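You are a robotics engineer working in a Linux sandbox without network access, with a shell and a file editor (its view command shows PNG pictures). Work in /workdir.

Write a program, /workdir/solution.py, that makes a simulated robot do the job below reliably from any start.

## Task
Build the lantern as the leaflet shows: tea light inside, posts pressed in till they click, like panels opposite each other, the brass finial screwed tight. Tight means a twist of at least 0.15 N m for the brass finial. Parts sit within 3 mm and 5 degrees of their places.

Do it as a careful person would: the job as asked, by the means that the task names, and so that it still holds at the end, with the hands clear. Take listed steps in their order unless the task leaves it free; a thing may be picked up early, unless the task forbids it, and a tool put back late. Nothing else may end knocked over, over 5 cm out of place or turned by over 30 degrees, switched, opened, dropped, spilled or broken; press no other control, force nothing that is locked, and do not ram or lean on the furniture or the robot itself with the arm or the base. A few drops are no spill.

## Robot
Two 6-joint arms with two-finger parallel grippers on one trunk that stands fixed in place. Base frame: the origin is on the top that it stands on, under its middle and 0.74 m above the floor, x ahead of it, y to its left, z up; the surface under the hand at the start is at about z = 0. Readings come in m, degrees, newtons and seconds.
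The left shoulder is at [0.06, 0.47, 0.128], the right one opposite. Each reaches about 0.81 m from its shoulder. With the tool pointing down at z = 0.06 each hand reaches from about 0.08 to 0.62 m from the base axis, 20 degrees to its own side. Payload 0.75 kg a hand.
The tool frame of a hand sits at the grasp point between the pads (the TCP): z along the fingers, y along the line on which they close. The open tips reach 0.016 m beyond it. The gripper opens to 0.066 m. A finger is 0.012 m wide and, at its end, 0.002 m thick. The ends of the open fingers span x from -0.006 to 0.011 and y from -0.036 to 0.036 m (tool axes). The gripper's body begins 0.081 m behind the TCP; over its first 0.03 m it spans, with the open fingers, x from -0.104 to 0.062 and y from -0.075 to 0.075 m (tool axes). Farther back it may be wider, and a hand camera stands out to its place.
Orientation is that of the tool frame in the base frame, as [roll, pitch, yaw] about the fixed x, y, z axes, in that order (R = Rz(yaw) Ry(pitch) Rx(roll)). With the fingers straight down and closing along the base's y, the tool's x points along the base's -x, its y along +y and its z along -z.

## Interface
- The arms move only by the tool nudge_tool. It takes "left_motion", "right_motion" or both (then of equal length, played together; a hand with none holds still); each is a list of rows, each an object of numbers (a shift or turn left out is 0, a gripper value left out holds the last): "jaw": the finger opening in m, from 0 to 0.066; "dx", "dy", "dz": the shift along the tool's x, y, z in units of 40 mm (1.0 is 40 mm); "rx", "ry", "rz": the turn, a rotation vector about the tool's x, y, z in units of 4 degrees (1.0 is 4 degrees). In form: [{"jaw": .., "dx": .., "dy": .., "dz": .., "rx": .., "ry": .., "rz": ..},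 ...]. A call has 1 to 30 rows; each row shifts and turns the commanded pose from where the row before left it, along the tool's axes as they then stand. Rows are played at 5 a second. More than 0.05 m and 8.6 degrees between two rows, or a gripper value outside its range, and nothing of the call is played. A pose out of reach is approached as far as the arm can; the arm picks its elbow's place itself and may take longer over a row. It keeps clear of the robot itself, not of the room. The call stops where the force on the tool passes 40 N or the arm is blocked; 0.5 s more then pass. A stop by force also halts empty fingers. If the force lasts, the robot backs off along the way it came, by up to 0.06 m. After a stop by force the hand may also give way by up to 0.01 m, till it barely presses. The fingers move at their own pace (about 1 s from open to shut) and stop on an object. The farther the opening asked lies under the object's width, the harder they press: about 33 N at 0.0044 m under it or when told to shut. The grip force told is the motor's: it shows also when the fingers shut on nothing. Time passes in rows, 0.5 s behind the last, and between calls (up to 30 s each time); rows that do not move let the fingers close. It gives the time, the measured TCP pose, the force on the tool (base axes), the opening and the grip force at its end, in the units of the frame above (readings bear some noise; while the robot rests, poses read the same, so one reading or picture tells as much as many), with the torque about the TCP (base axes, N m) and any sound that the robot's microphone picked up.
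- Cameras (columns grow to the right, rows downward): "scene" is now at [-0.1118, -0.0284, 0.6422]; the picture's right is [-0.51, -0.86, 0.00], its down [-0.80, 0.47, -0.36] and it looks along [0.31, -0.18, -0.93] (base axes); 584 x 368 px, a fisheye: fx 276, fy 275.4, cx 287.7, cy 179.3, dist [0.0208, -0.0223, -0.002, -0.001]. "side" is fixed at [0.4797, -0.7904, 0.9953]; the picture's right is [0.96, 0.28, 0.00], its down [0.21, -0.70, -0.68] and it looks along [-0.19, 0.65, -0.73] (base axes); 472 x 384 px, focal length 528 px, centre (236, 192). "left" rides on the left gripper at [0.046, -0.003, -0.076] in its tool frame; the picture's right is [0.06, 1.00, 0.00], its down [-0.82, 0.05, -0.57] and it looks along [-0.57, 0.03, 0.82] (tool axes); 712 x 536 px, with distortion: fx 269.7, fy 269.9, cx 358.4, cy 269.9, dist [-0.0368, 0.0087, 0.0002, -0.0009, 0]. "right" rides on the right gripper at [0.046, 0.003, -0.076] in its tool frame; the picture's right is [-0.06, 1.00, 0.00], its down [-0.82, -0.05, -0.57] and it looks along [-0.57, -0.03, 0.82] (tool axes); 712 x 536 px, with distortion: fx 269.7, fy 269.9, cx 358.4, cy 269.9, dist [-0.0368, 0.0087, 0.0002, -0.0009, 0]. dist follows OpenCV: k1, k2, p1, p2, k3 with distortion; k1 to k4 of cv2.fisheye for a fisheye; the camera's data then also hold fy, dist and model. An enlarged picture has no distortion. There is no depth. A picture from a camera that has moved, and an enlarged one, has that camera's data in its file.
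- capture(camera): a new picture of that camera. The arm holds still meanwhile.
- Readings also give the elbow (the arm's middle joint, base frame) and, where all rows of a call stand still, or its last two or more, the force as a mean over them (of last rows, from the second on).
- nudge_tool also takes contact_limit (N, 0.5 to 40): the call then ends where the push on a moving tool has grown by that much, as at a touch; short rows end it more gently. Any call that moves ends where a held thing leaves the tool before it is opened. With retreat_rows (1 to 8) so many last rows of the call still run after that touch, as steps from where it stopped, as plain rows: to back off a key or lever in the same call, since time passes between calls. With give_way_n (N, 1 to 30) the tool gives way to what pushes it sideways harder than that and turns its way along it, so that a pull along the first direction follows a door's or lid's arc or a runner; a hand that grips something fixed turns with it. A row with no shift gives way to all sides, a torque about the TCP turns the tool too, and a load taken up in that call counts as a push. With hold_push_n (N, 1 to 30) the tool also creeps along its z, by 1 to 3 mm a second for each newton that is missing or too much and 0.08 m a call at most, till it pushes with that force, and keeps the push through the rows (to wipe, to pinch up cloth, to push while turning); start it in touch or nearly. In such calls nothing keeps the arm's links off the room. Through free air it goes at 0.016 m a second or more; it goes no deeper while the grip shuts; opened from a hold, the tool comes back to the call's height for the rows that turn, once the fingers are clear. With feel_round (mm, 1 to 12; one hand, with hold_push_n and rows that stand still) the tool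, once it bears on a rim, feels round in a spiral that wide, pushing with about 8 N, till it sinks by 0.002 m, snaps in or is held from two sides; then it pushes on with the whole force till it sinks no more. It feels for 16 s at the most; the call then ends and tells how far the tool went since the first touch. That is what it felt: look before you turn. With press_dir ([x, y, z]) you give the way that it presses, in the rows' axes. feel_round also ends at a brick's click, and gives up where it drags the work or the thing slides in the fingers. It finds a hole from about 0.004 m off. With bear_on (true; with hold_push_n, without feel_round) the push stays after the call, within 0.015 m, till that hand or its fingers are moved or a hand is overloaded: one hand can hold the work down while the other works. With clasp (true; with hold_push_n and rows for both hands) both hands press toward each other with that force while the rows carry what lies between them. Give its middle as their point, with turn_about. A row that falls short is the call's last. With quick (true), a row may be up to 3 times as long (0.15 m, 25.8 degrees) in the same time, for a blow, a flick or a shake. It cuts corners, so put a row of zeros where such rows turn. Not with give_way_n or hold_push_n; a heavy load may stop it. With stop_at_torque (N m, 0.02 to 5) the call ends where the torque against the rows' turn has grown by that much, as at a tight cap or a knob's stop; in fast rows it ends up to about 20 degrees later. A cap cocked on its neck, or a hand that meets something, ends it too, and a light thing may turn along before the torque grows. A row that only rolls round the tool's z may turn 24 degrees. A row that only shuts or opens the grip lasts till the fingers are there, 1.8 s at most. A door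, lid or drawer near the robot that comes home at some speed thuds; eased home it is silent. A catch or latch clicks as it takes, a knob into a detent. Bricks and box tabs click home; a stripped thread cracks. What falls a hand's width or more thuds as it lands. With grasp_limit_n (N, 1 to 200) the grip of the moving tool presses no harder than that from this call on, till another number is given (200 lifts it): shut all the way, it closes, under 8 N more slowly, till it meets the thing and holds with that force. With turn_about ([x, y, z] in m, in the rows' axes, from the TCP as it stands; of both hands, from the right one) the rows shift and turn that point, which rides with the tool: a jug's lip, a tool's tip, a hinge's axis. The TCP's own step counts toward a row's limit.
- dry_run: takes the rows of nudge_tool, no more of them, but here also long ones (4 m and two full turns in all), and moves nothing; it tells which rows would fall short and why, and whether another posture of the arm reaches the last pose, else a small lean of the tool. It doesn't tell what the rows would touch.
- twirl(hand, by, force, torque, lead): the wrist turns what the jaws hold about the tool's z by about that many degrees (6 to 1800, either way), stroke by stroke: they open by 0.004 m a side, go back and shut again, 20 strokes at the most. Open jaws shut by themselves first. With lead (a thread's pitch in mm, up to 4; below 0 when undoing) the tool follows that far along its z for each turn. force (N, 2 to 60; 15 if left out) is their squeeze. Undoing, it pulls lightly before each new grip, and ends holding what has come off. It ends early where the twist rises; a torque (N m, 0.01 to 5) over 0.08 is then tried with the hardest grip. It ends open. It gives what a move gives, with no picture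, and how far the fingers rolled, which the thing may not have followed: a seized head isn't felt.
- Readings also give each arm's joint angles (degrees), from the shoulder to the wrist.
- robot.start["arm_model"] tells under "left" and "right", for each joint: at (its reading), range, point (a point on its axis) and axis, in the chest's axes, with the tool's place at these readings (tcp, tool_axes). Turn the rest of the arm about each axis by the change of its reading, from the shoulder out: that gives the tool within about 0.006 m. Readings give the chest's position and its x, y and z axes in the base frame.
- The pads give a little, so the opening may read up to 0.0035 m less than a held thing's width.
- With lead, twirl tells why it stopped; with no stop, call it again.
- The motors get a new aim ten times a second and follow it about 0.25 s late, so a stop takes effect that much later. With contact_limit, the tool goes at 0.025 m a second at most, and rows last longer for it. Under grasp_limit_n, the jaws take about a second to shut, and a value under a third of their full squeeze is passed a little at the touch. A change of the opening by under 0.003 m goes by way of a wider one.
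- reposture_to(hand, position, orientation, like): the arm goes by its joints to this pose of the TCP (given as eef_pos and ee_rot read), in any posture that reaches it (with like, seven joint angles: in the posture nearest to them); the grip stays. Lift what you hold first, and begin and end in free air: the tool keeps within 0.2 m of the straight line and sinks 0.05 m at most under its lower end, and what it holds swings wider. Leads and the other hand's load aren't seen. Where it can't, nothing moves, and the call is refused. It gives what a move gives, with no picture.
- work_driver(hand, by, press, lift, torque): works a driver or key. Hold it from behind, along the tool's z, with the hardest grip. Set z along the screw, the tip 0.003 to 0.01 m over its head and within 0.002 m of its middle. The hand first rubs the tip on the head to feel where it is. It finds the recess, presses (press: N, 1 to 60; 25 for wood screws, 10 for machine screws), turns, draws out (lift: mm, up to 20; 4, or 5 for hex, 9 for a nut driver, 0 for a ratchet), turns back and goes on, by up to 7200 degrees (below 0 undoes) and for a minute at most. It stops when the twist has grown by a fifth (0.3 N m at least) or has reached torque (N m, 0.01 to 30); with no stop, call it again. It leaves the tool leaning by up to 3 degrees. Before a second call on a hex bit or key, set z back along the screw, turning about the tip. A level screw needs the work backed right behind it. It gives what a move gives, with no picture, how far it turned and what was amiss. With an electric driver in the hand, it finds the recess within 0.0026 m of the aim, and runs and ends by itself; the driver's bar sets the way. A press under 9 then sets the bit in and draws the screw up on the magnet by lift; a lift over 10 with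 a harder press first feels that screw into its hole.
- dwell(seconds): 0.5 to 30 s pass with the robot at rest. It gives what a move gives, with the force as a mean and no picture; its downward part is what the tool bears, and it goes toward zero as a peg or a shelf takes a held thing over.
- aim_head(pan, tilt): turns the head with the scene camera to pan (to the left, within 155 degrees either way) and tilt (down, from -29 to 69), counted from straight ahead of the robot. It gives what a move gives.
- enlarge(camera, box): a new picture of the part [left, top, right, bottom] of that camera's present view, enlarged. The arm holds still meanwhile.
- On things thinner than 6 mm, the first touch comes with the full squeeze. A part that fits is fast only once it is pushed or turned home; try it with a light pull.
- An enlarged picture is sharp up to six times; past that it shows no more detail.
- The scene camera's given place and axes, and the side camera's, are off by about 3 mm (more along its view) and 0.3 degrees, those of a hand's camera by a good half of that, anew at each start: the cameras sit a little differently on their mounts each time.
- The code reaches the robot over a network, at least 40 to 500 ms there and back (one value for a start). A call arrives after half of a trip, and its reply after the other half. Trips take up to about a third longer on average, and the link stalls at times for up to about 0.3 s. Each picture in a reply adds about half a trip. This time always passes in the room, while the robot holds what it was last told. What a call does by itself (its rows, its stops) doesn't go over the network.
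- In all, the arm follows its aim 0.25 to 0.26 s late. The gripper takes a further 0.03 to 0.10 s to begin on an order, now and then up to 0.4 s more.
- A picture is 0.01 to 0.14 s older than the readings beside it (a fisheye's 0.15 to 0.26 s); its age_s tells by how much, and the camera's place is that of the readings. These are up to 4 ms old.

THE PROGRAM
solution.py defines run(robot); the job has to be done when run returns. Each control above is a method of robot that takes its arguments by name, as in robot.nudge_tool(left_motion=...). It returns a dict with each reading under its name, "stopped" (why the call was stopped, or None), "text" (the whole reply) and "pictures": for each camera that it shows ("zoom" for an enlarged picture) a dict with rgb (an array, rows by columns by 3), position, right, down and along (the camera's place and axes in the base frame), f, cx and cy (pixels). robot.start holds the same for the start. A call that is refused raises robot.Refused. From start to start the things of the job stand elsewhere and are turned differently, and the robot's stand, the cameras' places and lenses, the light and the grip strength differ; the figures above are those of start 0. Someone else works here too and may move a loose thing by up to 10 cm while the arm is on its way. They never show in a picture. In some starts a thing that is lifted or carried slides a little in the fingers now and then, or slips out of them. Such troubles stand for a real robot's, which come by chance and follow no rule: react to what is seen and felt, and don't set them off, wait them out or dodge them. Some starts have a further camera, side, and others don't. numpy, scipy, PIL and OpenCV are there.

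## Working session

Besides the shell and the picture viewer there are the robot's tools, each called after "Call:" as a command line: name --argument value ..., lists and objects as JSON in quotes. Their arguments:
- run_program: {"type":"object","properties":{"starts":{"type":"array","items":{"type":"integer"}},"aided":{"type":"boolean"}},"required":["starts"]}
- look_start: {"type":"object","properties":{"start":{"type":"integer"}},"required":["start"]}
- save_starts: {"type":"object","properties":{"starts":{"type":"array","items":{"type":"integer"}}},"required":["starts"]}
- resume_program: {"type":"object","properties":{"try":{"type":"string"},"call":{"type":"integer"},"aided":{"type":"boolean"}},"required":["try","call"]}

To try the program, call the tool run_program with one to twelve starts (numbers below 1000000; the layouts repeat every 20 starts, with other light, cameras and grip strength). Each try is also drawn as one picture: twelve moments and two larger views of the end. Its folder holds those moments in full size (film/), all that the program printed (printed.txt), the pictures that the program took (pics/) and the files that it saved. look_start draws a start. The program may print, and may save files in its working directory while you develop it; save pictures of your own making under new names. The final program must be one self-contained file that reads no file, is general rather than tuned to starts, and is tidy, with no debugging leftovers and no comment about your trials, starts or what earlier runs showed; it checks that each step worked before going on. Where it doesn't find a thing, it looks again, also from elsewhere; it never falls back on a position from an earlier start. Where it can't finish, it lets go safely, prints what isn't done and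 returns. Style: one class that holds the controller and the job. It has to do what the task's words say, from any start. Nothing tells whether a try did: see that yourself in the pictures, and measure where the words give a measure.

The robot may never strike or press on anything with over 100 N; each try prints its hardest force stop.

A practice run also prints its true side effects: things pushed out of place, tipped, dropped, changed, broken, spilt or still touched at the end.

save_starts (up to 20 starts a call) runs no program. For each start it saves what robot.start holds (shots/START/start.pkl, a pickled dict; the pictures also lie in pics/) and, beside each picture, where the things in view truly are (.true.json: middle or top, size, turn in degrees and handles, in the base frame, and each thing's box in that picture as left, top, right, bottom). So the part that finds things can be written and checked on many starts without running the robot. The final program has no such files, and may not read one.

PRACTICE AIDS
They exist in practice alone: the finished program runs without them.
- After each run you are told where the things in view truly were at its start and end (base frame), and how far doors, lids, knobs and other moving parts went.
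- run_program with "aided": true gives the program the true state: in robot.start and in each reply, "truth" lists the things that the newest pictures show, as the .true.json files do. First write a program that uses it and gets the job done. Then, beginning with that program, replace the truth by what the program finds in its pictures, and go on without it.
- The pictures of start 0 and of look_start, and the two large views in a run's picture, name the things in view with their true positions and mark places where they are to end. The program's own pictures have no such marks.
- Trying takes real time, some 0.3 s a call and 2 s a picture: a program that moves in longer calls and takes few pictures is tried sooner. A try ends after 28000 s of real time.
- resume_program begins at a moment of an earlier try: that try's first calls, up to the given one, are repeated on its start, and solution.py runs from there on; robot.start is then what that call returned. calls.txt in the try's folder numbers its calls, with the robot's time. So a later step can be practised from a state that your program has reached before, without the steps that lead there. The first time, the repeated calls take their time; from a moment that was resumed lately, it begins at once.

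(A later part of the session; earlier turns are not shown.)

View /workdir/out/a.png

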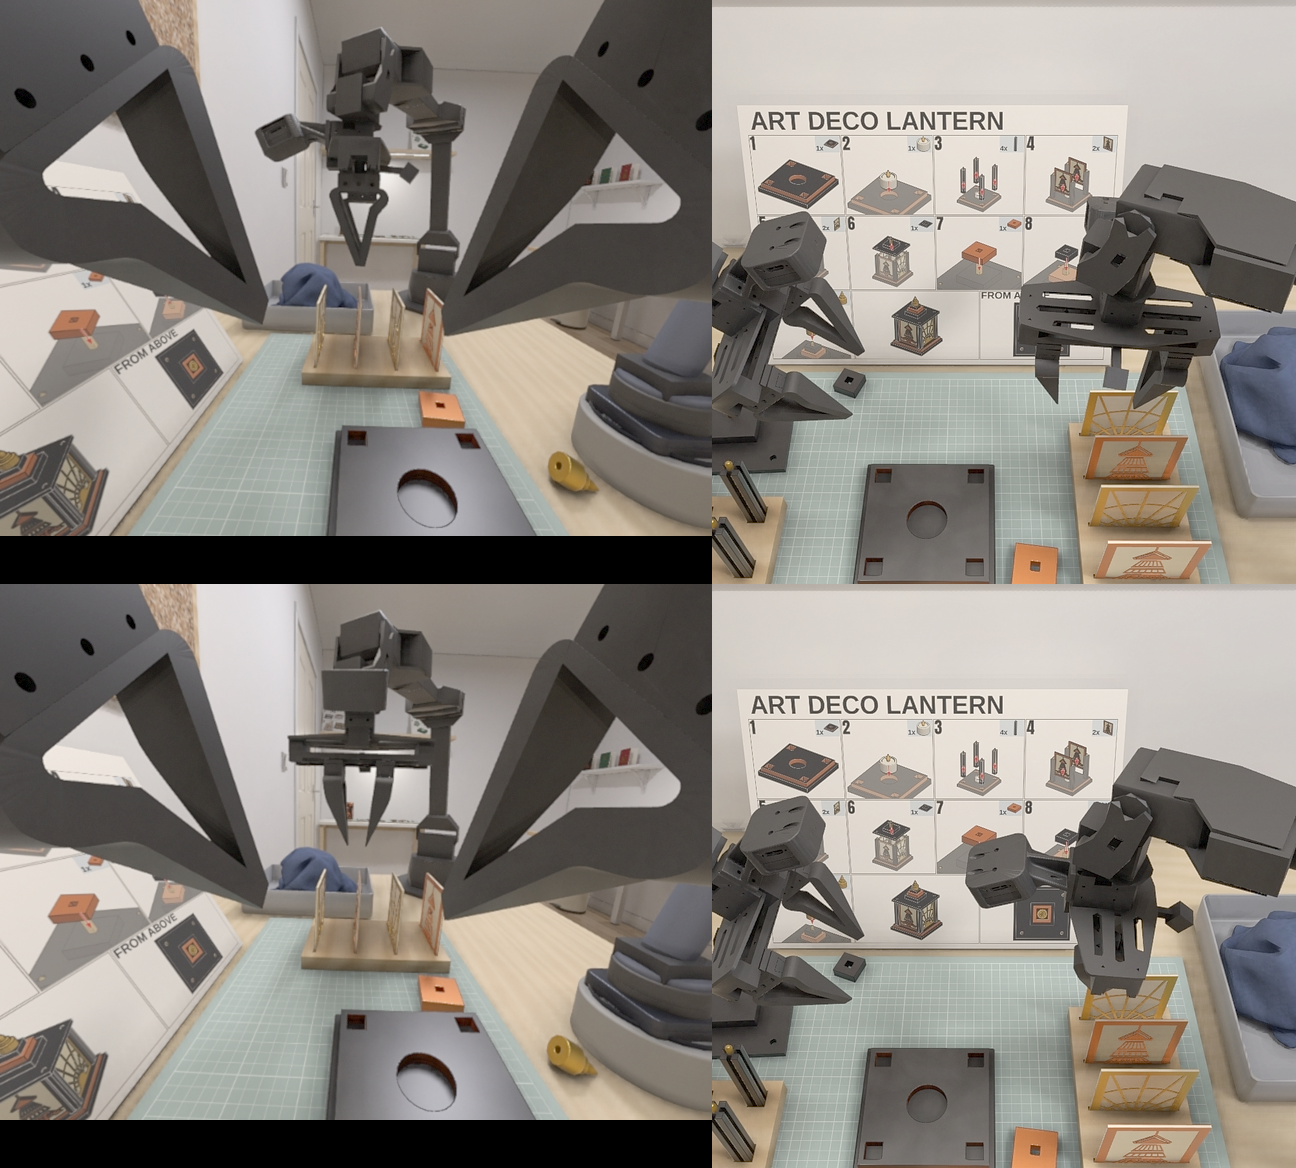

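View /workdir/out/b.png

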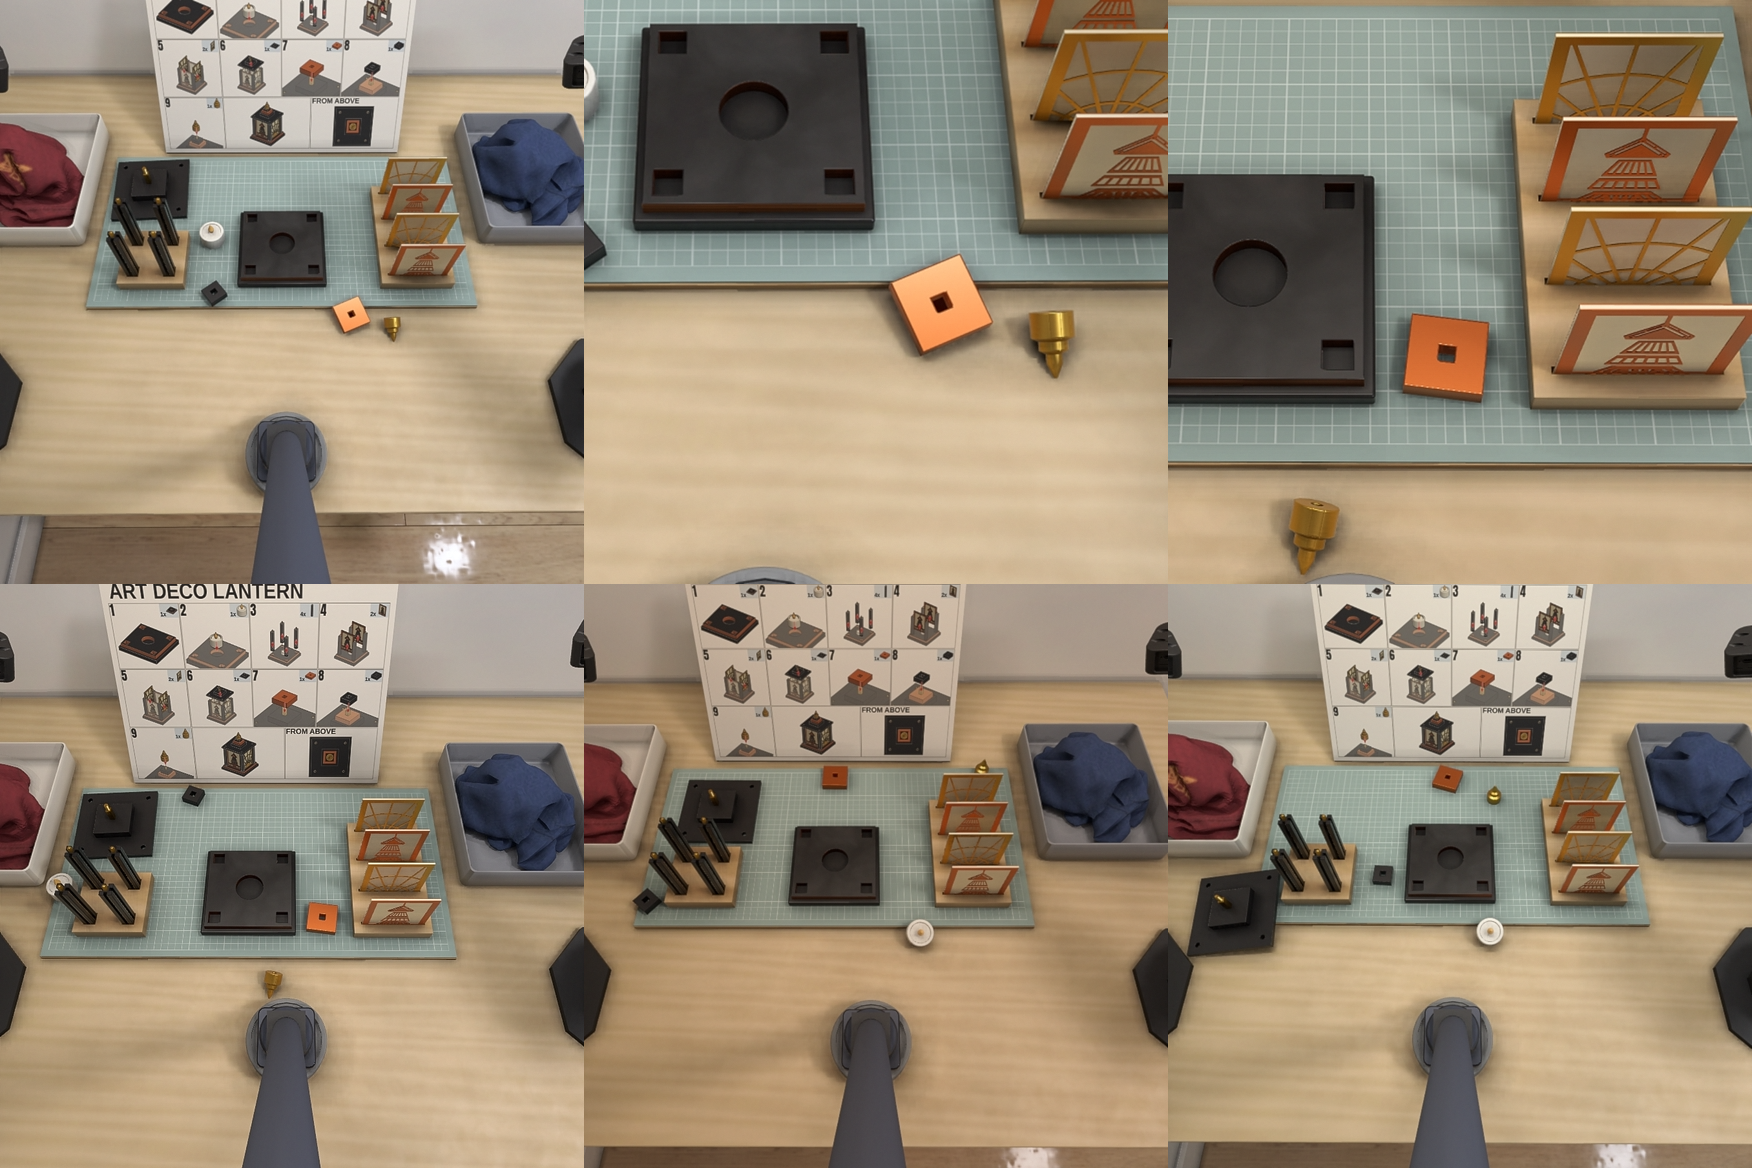

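```bash
cd /workdir; ls; ls dev out runs; wc -l dev/*.py; cat dev/xlib.py dev/kin.py
```

```text
dev
out
pics
runs
shots
solution.py
start0
dev:
e1.py
e2.py
e3.py
geo.py
k1.py
k2.py
k3.py
k4.py
kin.py
lay.py
loc.py
m1.py
m2.py
m3.py
t1.py
xlib.py

out:
a.png
b.png
c5.pkl
k1.pkl
m0.png
m1.png

runs:
002_start1
003_start1
004_start1
005_start1
006_start16
006_start7
006_start9
007_start10
007_start16
007_start7
007_start9
   18 dev/e1.py
   40 dev/e2.py
   34 dev/e3.py
   27 dev/geo.py
   40 dev/k1.py
   52 dev/k2.py
   10 dev/k3.py
   24 dev/k4.py
   17 dev/kin.py
   20 dev/lay.py
   91 dev/loc.py
   16 dev/m1.py
   29 dev/m2.py
   30 dev/m3.py
   14 dev/t1.py
   40 dev/xlib.py
  502 total
import numpy as np, cv2, pickle, time
from scipy.spatial.transform import Rotation as Rot
def pose(R,p):
    T=np.eye(4); T[:3,:3]=R; T[:3,3]=p; return T
def down(yaw=0.,tilt=0.):
    # yaw 0: tool x along -x ; tilt>0 lowers the camera side
    return Rot.from_euler('z',yaw,degrees=True).as_matrix()@np.diag([-1.,1,-1])@Rot.from_euler('y',-tilt,degrees=True).as_matrix()
class X:
    def __init__(s,robot):
        s.r=robot; s.last=dict(robot.start); s.log=[]; s.cmd={h:s.read(h) for h in('left','right')}
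        s.rec('start',{},robot.start)
    def read(s,h):
        return pose(Rot.from_euler('xyz',s.last[h+'_ee_rot'],degrees=True).as_matrix(),s.last[h+'_eef_pos'])
    def rec(s,name,kw,r):
        s.last.update({k:v for k,v in r.items() if k!='pictures'})
        s.log.append(dict(name=name,kw=kw,r=dict(r),state={k:v for k,v in s.last.items() if k not in('pictures','arm_model')},cmd={h:c.copy() for h,c in s.cmd.items()}))
    def call(s,name,**kw):
        r=getattr(s.r,name)(**kw); s.rec(name,kw,r); return r
    def rows(s,h,T,step=0.03,ang=7.,n=None):
        A=s.cmd[h]; rv=Rot.from_matrix(A[:3,:3].T@T[:3,:3]).as_rotvec(); d=T[:3,3]-A[:3,3]
        n=n or max(1,int(np.ceil(max(np.linalg.norm(d)/step,np.degrees(np.linalg.norm(rv))/ang))))
        out=[]
        for i in range(n):
            R=A[:3,:3]@Rot.from_rotvec(rv*i/n).as_matrix(); e=R.T@d/n/0.04; w=np.degrees(rv)/n/4
            out.append(dict(dx=e[0],dy=e[1],dz=e[2],rx=w[0],ry=w[1],rz=w[2]))
        s.cmd[h]=T.copy()
        return [{k:float(v) for k,v in r.items()} for r in out]
    def go(s,h,p,R,jaw=None,still=0,step=0.03,n=None,**kw):
        rows=s.rows(h,pose(R,p),step=step,n=n)+[{'dx':0.}]*still
        if jaw is not None: rows[0]=dict(rows[0],jaw=jaw)
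        for i in range(0,len(rows),30):
            r=s.call('nudge_tool',**{h+'_motion':rows[i:i+30]},**kw)
        return r
    def err(s,h):
        M=s.read(h); C=s.cmd[h]
        return np.round((M[:3,3]-C[:3,3])*1000,1),np.round(np.degrees(Rot.from_matrix(M[:3,:3]@C[:3,:3].T).as_rotvec()),1)
    def zoomat(s,cam,u,v,w):
        return s.call('enlarge',camera=cam,box=[int(u-w),int(v-w),int(u+w),int(v+w)])
    def dump(s):
        pickle.dump(s.log,open('log.pkl','wb'))
import numpy as np
from scipy.spatial.transform import Rotation as Rot
np.set_printoptions(precision=2,suppress=True,linewidth=220)
J6=[0,1,3,4,5,6]
def chain(m,q):
    R=np.eye(3); p=np.zeros(3); A=[];P=[];F=[np.eye(3)]
    for j in J6:
        a=np.array(m['axis'][j]); c=np.array(m['point'][j])+[0,0,0.128]
        A.append(R@a); P.append(R@c+p)
        r=Rot.from_rotvec(a/np.linalg.norm(a)*np.radians(q[j]-m['at'][j])).as_matrix()
        p=R@(c-r@c)+p; R=R@r; F.append(R)
    return np.array(A),np.array(P),R@(np.array(m['tcp'])+[0,0,0.128])+p,R@np.array(m['tool_axes']).T,F
def lag(m,s,h,C):
    q=s[h+'_joint angles']; A,P,tcp,R,F=chain(m,q); J=np.vstack([np.cross(A,tcp-P).T,A.T])
    Rr=Rot.from_euler('xyz',s[h+'_ee_rot'],degrees=True).as_matrix()
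    e=np.r_[C[:3,3]-s[h+'_eef_pos'],Rot.from_matrix(C[:3,:3]@Rr.T).as_rotvec()]
    return np.degrees(np.linalg.solve(J,e)),J.T@np.r_[s[h+'_wrist_force'],s[h+'_wrist_torque']]
```

```bash
cd /workdir; cat dev/geo.py dev/loc.py dev/k2.py
```

```text
import numpy as np, cv2, json, pickle
from scipy.spatial.transform import Rotation as Rot
class Cam:
    def __init__(s,p):
        s.rgb=p.get('rgb'); s.f=p['f']; s.fy=p.get('fy',p['f']); s.cx=p['cx']; s.cy=p['cy']
        s.dist=np.array(p.get('dist',[0,0,0,0,0]),float); s.model=p.get('model','pin')
        R=np.array([p['right'],p['down'],p['along']],float).T; u,_,v=np.linalg.svd(R)
        s.T=np.eye(4); s.T[:3,:3]=u@v; s.T[:3,3]=p['position']
    def pc(s,c):
        z=np.maximum(c[...,2],1e-4); x=c[...,0]/z; y=c[...,1]/z; k=s.dist
        if s.model=='fisheye':
            r=np.hypot(c[...,0],c[...,1])+1e-12; t=np.arctan2(r,c[...,2]); t2=t*t
            d=t*(1+t2*(k[0]+t2*(k[1]+t2*(k[2]+t2*k[3]))))/r; x=c[...,0]*d; y=c[...,1]*d
        elif s.model=='radial':
            r2=np.minimum(x*x+y*y,4); g=1+r2*(k[0]+r2*(k[1]+r2*k[4]))
            x,y=x*g+2*k[2]*x*y+k[3]*(r2+2*x*x),y*g+k[2]*(r2+2*y*y)+2*k[3]*x*y
        return np.stack([s.f*x+s.cx,s.fy*y+s.cy],-1)
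    def proj(s,X,T=None):
        T=s.T if T is None else T
        return s.pc((np.asarray(X,float)-T[:3,3])@T[:3,:3])
def loadpic(path):
    p=json.load(open(path+'.json')); p['rgb']=cv2.imread(path+'.png')[...,::-1].copy(); return p
def ortho(cam,x0,x1,y0,y1,z,res,T=None):
    xs=np.arange(x1,x0,-res); ys=np.arange(y1,y0,-res)
    X=np.stack([*np.meshgrid(xs,ys,indexing='ij'),np.full((len(xs),len(ys)),z)],-1)
    uv=cam.proj(X,T).astype(np.float32)
    return cv2.remap(cam.rgb,uv[...,0],uv[...,1],cv2.INTER_CUBIC)
from geo import *
MAT=0.009
def unproj(s,uv):
    uv=np.asarray(uv,float); x=(uv[...,0]-s.cx)/s.f; y=(uv[...,1]-s.cy)/s.fy; k=s.dist
    if s.model=='fisheye':
        r=np.hypot(x,y)+1e-12; t=r.copy()
        for _ in range(6):
            t2=t*t; t=r/(1+t2*(k[0]+t2*(k[1]+t2*(k[2]+t2*k[3]))))
        return np.stack([x/r*np.sin(t),y/r*np.sin(t),np.cos(t)],-1)
    if s.model=='radial':
        a,b=x,y
        for _ in range(6):
            r2=x*x+y*y; g=1+r2*(k[0]+r2*(k[1]+r2*k[4]))
            x,y=(a-2*k[2]*x*y-k[3]*(r2+2*x*x))/g,(b-k[2]*(r2+2*y*y)-2*k[3]*x*y)/g
    d=np.stack([x,y,np.ones_like(x)],-1); return d/np.linalg.norm(d,axis=-1,keepdims=True)
Cam.ray=unproj
BLOCKS=[(-0.068,0.068,-0.068,0.068,0.025),(-0.072,0.027,0.149,0.246,0.029),(-0.072,0.114,-0.259,-0.151,0.029)]
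def free(P,eye,m=0.):
    f=(P[...,0]>-0.1+m)&(P[...,0]<0.2-m)&(abs(P[...,1])<0.295-m)
    for x0,x1,y0,y1,z in BLOCKS:
        for t in (0,(z-MAT)/(eye[2]-MAT)):
            x=P[...,0]+(eye[0]-P[...,0])*t; y=P[...,1]+(eye[1]-P[...,1])*t
            f&=~((x>x0-m)&(x<x1+m)&(y>y0-m)&(y<y1+m))
    return f
def hit(T,rays,z=MAT):
    d=rays@T[:3,:3].T; t=(z-T[2,3])/np.minimum(d[...,2],-1e-3)
    return T[:3,3]+d*t[...,None],t
def locate(cam,T,dbg=False):
    T=T.copy(); H,W=cam.rgb.shape[:2]
    img=np.log(cam.rgb.astype(np.float32)+8)
    g=np.stack(np.meshgrid(np.arange(2,W,4),np.arange(2,H,4)),-1); rays=cam.ray(g)
    P,t=hit(T,rays); sm=cv2.GaussianBlur(img,(0,0),1.5)
    gr=sm[...,1]-sm[...,0]; lum=sm[...,1]
    ok=free(P,T[:3,3],0.005)&(lum[2::4,2::4]>np.log(70))
    if ok.sum()<50: return None
    top=np.percentile(gr[2::4,2::4][ok],70); l0=np.median(lum[2::4,2::4][ok&(gr[2::4,2::4]>top-0.03)])
    mat=((gr>top-0.06)&(lum>l0-0.5)).astype(np.uint8)
    cell=cam.f*0.01/np.median(t[ok]); sig=max(1.0,cell/14)
    mat=cv2.morphologyEx(mat,cv2.MORPH_CLOSE,np.ones((int(3*sig)|1,)*2,np.uint8))
    inner=cv2.erode(mat,np.ones((int(6*sig)|1,)*2,np.uint8))
    G=cv2.GaussianBlur(img.mean(-1),(0,0),sig)
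    d=lambda a,b,k: cv2.Sobel(G,cv2.CV_32F,a,b,ksize=3)/k
    v,u=np.nonzero(inner)
    gx,gy,xx,yy,xy=[a[v,u] for a in (d(1,0,8),d(0,1,8),d(2,0,4),d(0,2,4),d(1,1,4))]
    root=np.hypot((xx-yy)/2,xy); lam=(xx+yy)/2-root; an=0.5*np.arctan2(-2*xy,yy-xx); nx,ny=np.cos(an),np.sin(an)
    s=-(gx*nx+gy*ny)/np.minimum(lam,-1e-9)
    k=(lam*sig**2<-0.006)&(np.maximum(abs(s*nx),abs(s*ny))<0.55)&(root>-0.3*lam)
    if k.sum()<150: return None
    uv=np.stack([u+s*nx,v+s*ny],-1)[k]; tang=np.stack([-ny,nx],-1)[k]; st=-lam[k]*sig**2
    if len(uv)>6000:
        j=np.random.default_rng(0).choice(len(uv),6000,replace=False); uv,tang,st=uv[j],tang[j],st[j]
    r=cam.ray(uv); n=np.cross(r,cam.ray(uv+tang)); n/=np.linalg.norm(n,axis=1,keepdims=True)
    w0=np.minimum(st/np.median(st),2.)
    N=n@T[:3,:3].T; ax=(abs(N[:,1])>abs(N[:,0])).astype(int)
    k=np.minimum(abs(N[:,0]),abs(N[:,1]))<0.22
    r,ax,w0,uv=r[k],ax[k],w0[k],uv[k]; i=np.arange(len(r)); off=np.array([0.,0.005])[ax]
    wrap=lambda x:(x+0.005)%0.01-0.005
    P0,t0=hit(T,r); T0=T.copy()
    seeds=P0[::max(1,len(r)//60)]; near=np.linalg.norm(P0[None]-seeds[:,None],axis=2)<0.025
    merit=np.minimum(near@(w0*(ax==0)*t0),near@(w0*(ax==1)*t0)); best=None
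    for attempt in range(3):
        j=np.argmax(merit); cen=seeds[j]; patch=near[j]; merit=merit*(np.linalg.norm(seeds-cen,axis=1)>0.03)
        goal=np.zeros(len(r)); K=np.stack(np.meshgrid(*[np.arange(-0.18,0.181,0.02)]*2),-1).reshape(-1,2)
        for a in (0,1):
            m=patch&(ax==a); q=(P0[m]-cen)[:,:2]; ph=(K+np.eye(2)[a])@q.T
            Z=np.exp(2j*np.pi*ph/0.01)@w0[m]; b=np.argmax(abs(Z))
            shift=wrap([0,0.005][a]-np.angle(Z[b])/2/np.pi*0.01-cen[a]); goal[m]=cen[a]+shift+ph[b]
        patch=patch&(abs(wrap(goal-off))<0.002); goal=goal-wrap(goal-off); T=T0.copy()
        prior=np.diag([1/0.02**2]*3+[1/0.07**2]*3)
        for it in range(14):
            D=r@T[:3,:3].T; P,t=hit(T,r)
            Gd=np.eye(3)[ax]; Gd[:,2]=-D[i,ax]/np.minimum(D[:,2],-0.05)
            J=np.hstack([Gd,np.cross(D*t[:,None],Gd)]); sc=np.linalg.norm(Gd,axis=1)*t/cam.f*sig
            if it<3: e=P[i,ax]-goal; w=w0*patch/sc**2/(1+(e/0.003)**2)
            else:
                e=wrap(P[i,ax]-off); sd=np.sqrt(((J@np.linalg.inv(A))*J).sum(1))
                w=w0*(sd<0.001)/sc**2/(1+e**2/((0.6*sc)**2+sd**2))**2
            A=J.T@(J*w[:,None])+prior
            x0=np.r_[T[:3,3]-T0[:3,3],Rot.from_matrix(T[:3,:3]@T0[:3,:3].T).as_rotvec()]
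            x=-np.linalg.solve(A,J.T@(w*e)+prior@x0)
            T[:3,3]+=x[:3]; T[:3,:3]=Rot.from_rotvec(x[3:]).as_matrix()@T[:3,:3]
        inl=abs(e)<np.minimum(0.8*sc,0.001)
        if inl.mean()>0.7: break
    else: return None
    Q,tq=hit(T,rays[cv2.erode(mat,np.ones((3,3),np.uint8))[2::4,2::4]>0]); Q=Q[free(Q,[0,0,1],-0.05)]
    sh=np.array([(i_,j_,0) for i_ in range(-3,4) for j_ in range(-3,4)])*0.01
    Q=Q[::max(1,len(Q)//2500)]
    cost=np.array([1-free(Q+s_,T[:3,3]+s_).mean() for s_ in sh])
    o=np.argsort(cost); T[:3,3]+=sh[o[0]]
    cov=np.linalg.inv(A)
    return T,dict(n=len(r),inl=round(inl.mean(),2),cost=np.round(cost[o[:2]],3),sh=sh[o[0]],sd=np.round(np.sqrt(np.diag(cov))*[1e3,1e3,1e3,57,57,57],3),uv=uv[inl])
import pickle,numpy as np
from scipy.spatial.transform import Rotation as Rot
from scipy.optimize import minimize
np.set_printoptions(precision=2,suppress=True,linewidth=220)
import sys
J6=[0,1,3,4,5,6]
def chain(m,q):
    R=np.eye(3); p=np.zeros(3); A=[];P=[];F=[np.eye(3)]
    for j in J6:
        a=np.array(m['axis'][j]); c=np.array(m['point'][j])+[0,0,0.128]
        A.append(R@a); P.append(R@c+p)
        r=Rot.from_rotvec(a/np.linalg.norm(a)*np.radians(q[j]-m['at'][j])).as_matrix()
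        p=R@(c-r@c)+p; R=R@r; F.append(R)
    return np.array(A),np.array(P),R@(np.array(m['tcp'])+[0,0,0.128])+p,R@np.array(m['tool_axes']).T,F
sets=[]
for f in sys.argv[1:]:
  out,AM=pickle.load(open(f,'rb'))
  for h in('left','right'):
    D=[o for o in out if o['h']==h]; m=AM[h]; G={}; b=[]
    for o in D:
        s=o['state']; q=s[h+'_joint angles']; A,P,tcp,R,F=chain(m,q); qq=np.radians(np.array(q)[J6])
        Rr=Rot.from_euler('xyz',s[h+'_ee_rot'],degrees=True).as_matrix()
        c=o['T0'][:3,3]; J=np.vstack([np.cross(A,c-P).T,A.T])*np.radians(1)
        b.append(np.r_[o['T'][:3,3]-c,Rot.from_matrix(o['T'][:3,:3]@o['T0'][:3,:3].T).as_rotvec()])
        ms=[(1,0.8,(P[1]+P[2])/2),(2,0.35,(P[2]+P[3])/2),(3,0.4,(P[3]+P[4])/2),(4,0.15,P[5]),(5,0.6,tcp+Rr@[0,0,-0.11])]
        tau=np.array([sum(A[j]@np.cross(x-P[j],[0,0,-9.81*mm]) for k,mm,x in ms if k>=j) for j in range(6)])
        tr=lambda R: np.vstack([R*1e-3,np.zeros((3,3))])
        ro=lambda R,p: np.vstack([np.cross(R.T,c-p).T,R])*np.radians(1)
        Jt=np.vstack([np.cross(A,tcp-P).T,A.T]); ft=Jt.T@np.r_[s[h+'_wrist_force'],s[h+'_wrist_torque']]
        g=dict(off=J,xt=tr(Rr),xr=ro(Rr,c),grav=(J*tau)[:,1:3],gravw=(J*tau)[:,3:5],sign=(J*np.tanh(tau/0.05))[:,3:5],bt=tr(np.eye(3)),br=ro(np.eye(3),P[0]),
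          lt=np.hstack([tr(F[k]) for k in range(1,6)]),lr=np.hstack([ro(F[k],P[k]) for k in range(1,6)]),
          ecc=np.hstack([J*np.sin(qq),J*np.cos(qq)]),ecc2=np.hstack([J*np.sin(2*qq),J*np.cos(2*qq)]),ecc4=np.hstack([J*np.sin(4*qq),J*np.cos(4*qq)]),gain=J*qq,fric=J*ft/np.array([3,3,2,.3,.3,.1]),tcp=ro(Rr,tcp),wr=ro(np.eye(3),tcp))
        for k,v in g.items(): G.setdefault(k,[]).append(v)
    W=np.tile([1e3]*3+[57.3]*3,len(D))
    sets.append(({k:np.vstack(v)*W[:,None] for k,v in G.items()},np.concatenate(b)*W))
keys=list(sets[0][0]); KK=[[G[k]@G[k].T for k in keys] for G,b in sets]
def cov(i,x): 
    n=len(sets[i][1])//6; s=np.exp(2*x)
    return sum(a*k for a,k in zip(s,KK[i]))+np.diag(np.tile([s[-2]]*3+[s[-1]]*3,n))
def nll(x):
    t=0
    for i,(G,b) in enumerate(sets):
        C=cov(i,x); L=np.linalg.cholesky(C); y=np.linalg.solve(L,b); t+=0.5*y@y+np.log(np.diag(L)).sum()
    return t
r=minimize(nll,np.log(np.r_[np.full(len(keys),0.5),0.3,0.05]),method='L-BFGS-B',bounds=[(-7,3)]*(len(keys)+2))
print(r.fun,dict(zip(keys+['np','nr'],np.round(np.exp(r.x),3).tolist())))
for i,(G,b) in enumerate(sets):
    Ci=np.linalg.inv(cov(i,r.x)); a=Ci@b
    loo=np.array([np.linalg.solve(Ci[6*j:6*j+6,6*j:6*j+6],a[6*j:6*j+6]) for j in range(len(b)//6)])
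    print('loo',np.sqrt((loo**2).mean(0)))
    for k,s in zip(keys,np.exp(r.x)):
        if s>0.02: print('  ',k,s*s*G[k].T@a)
```

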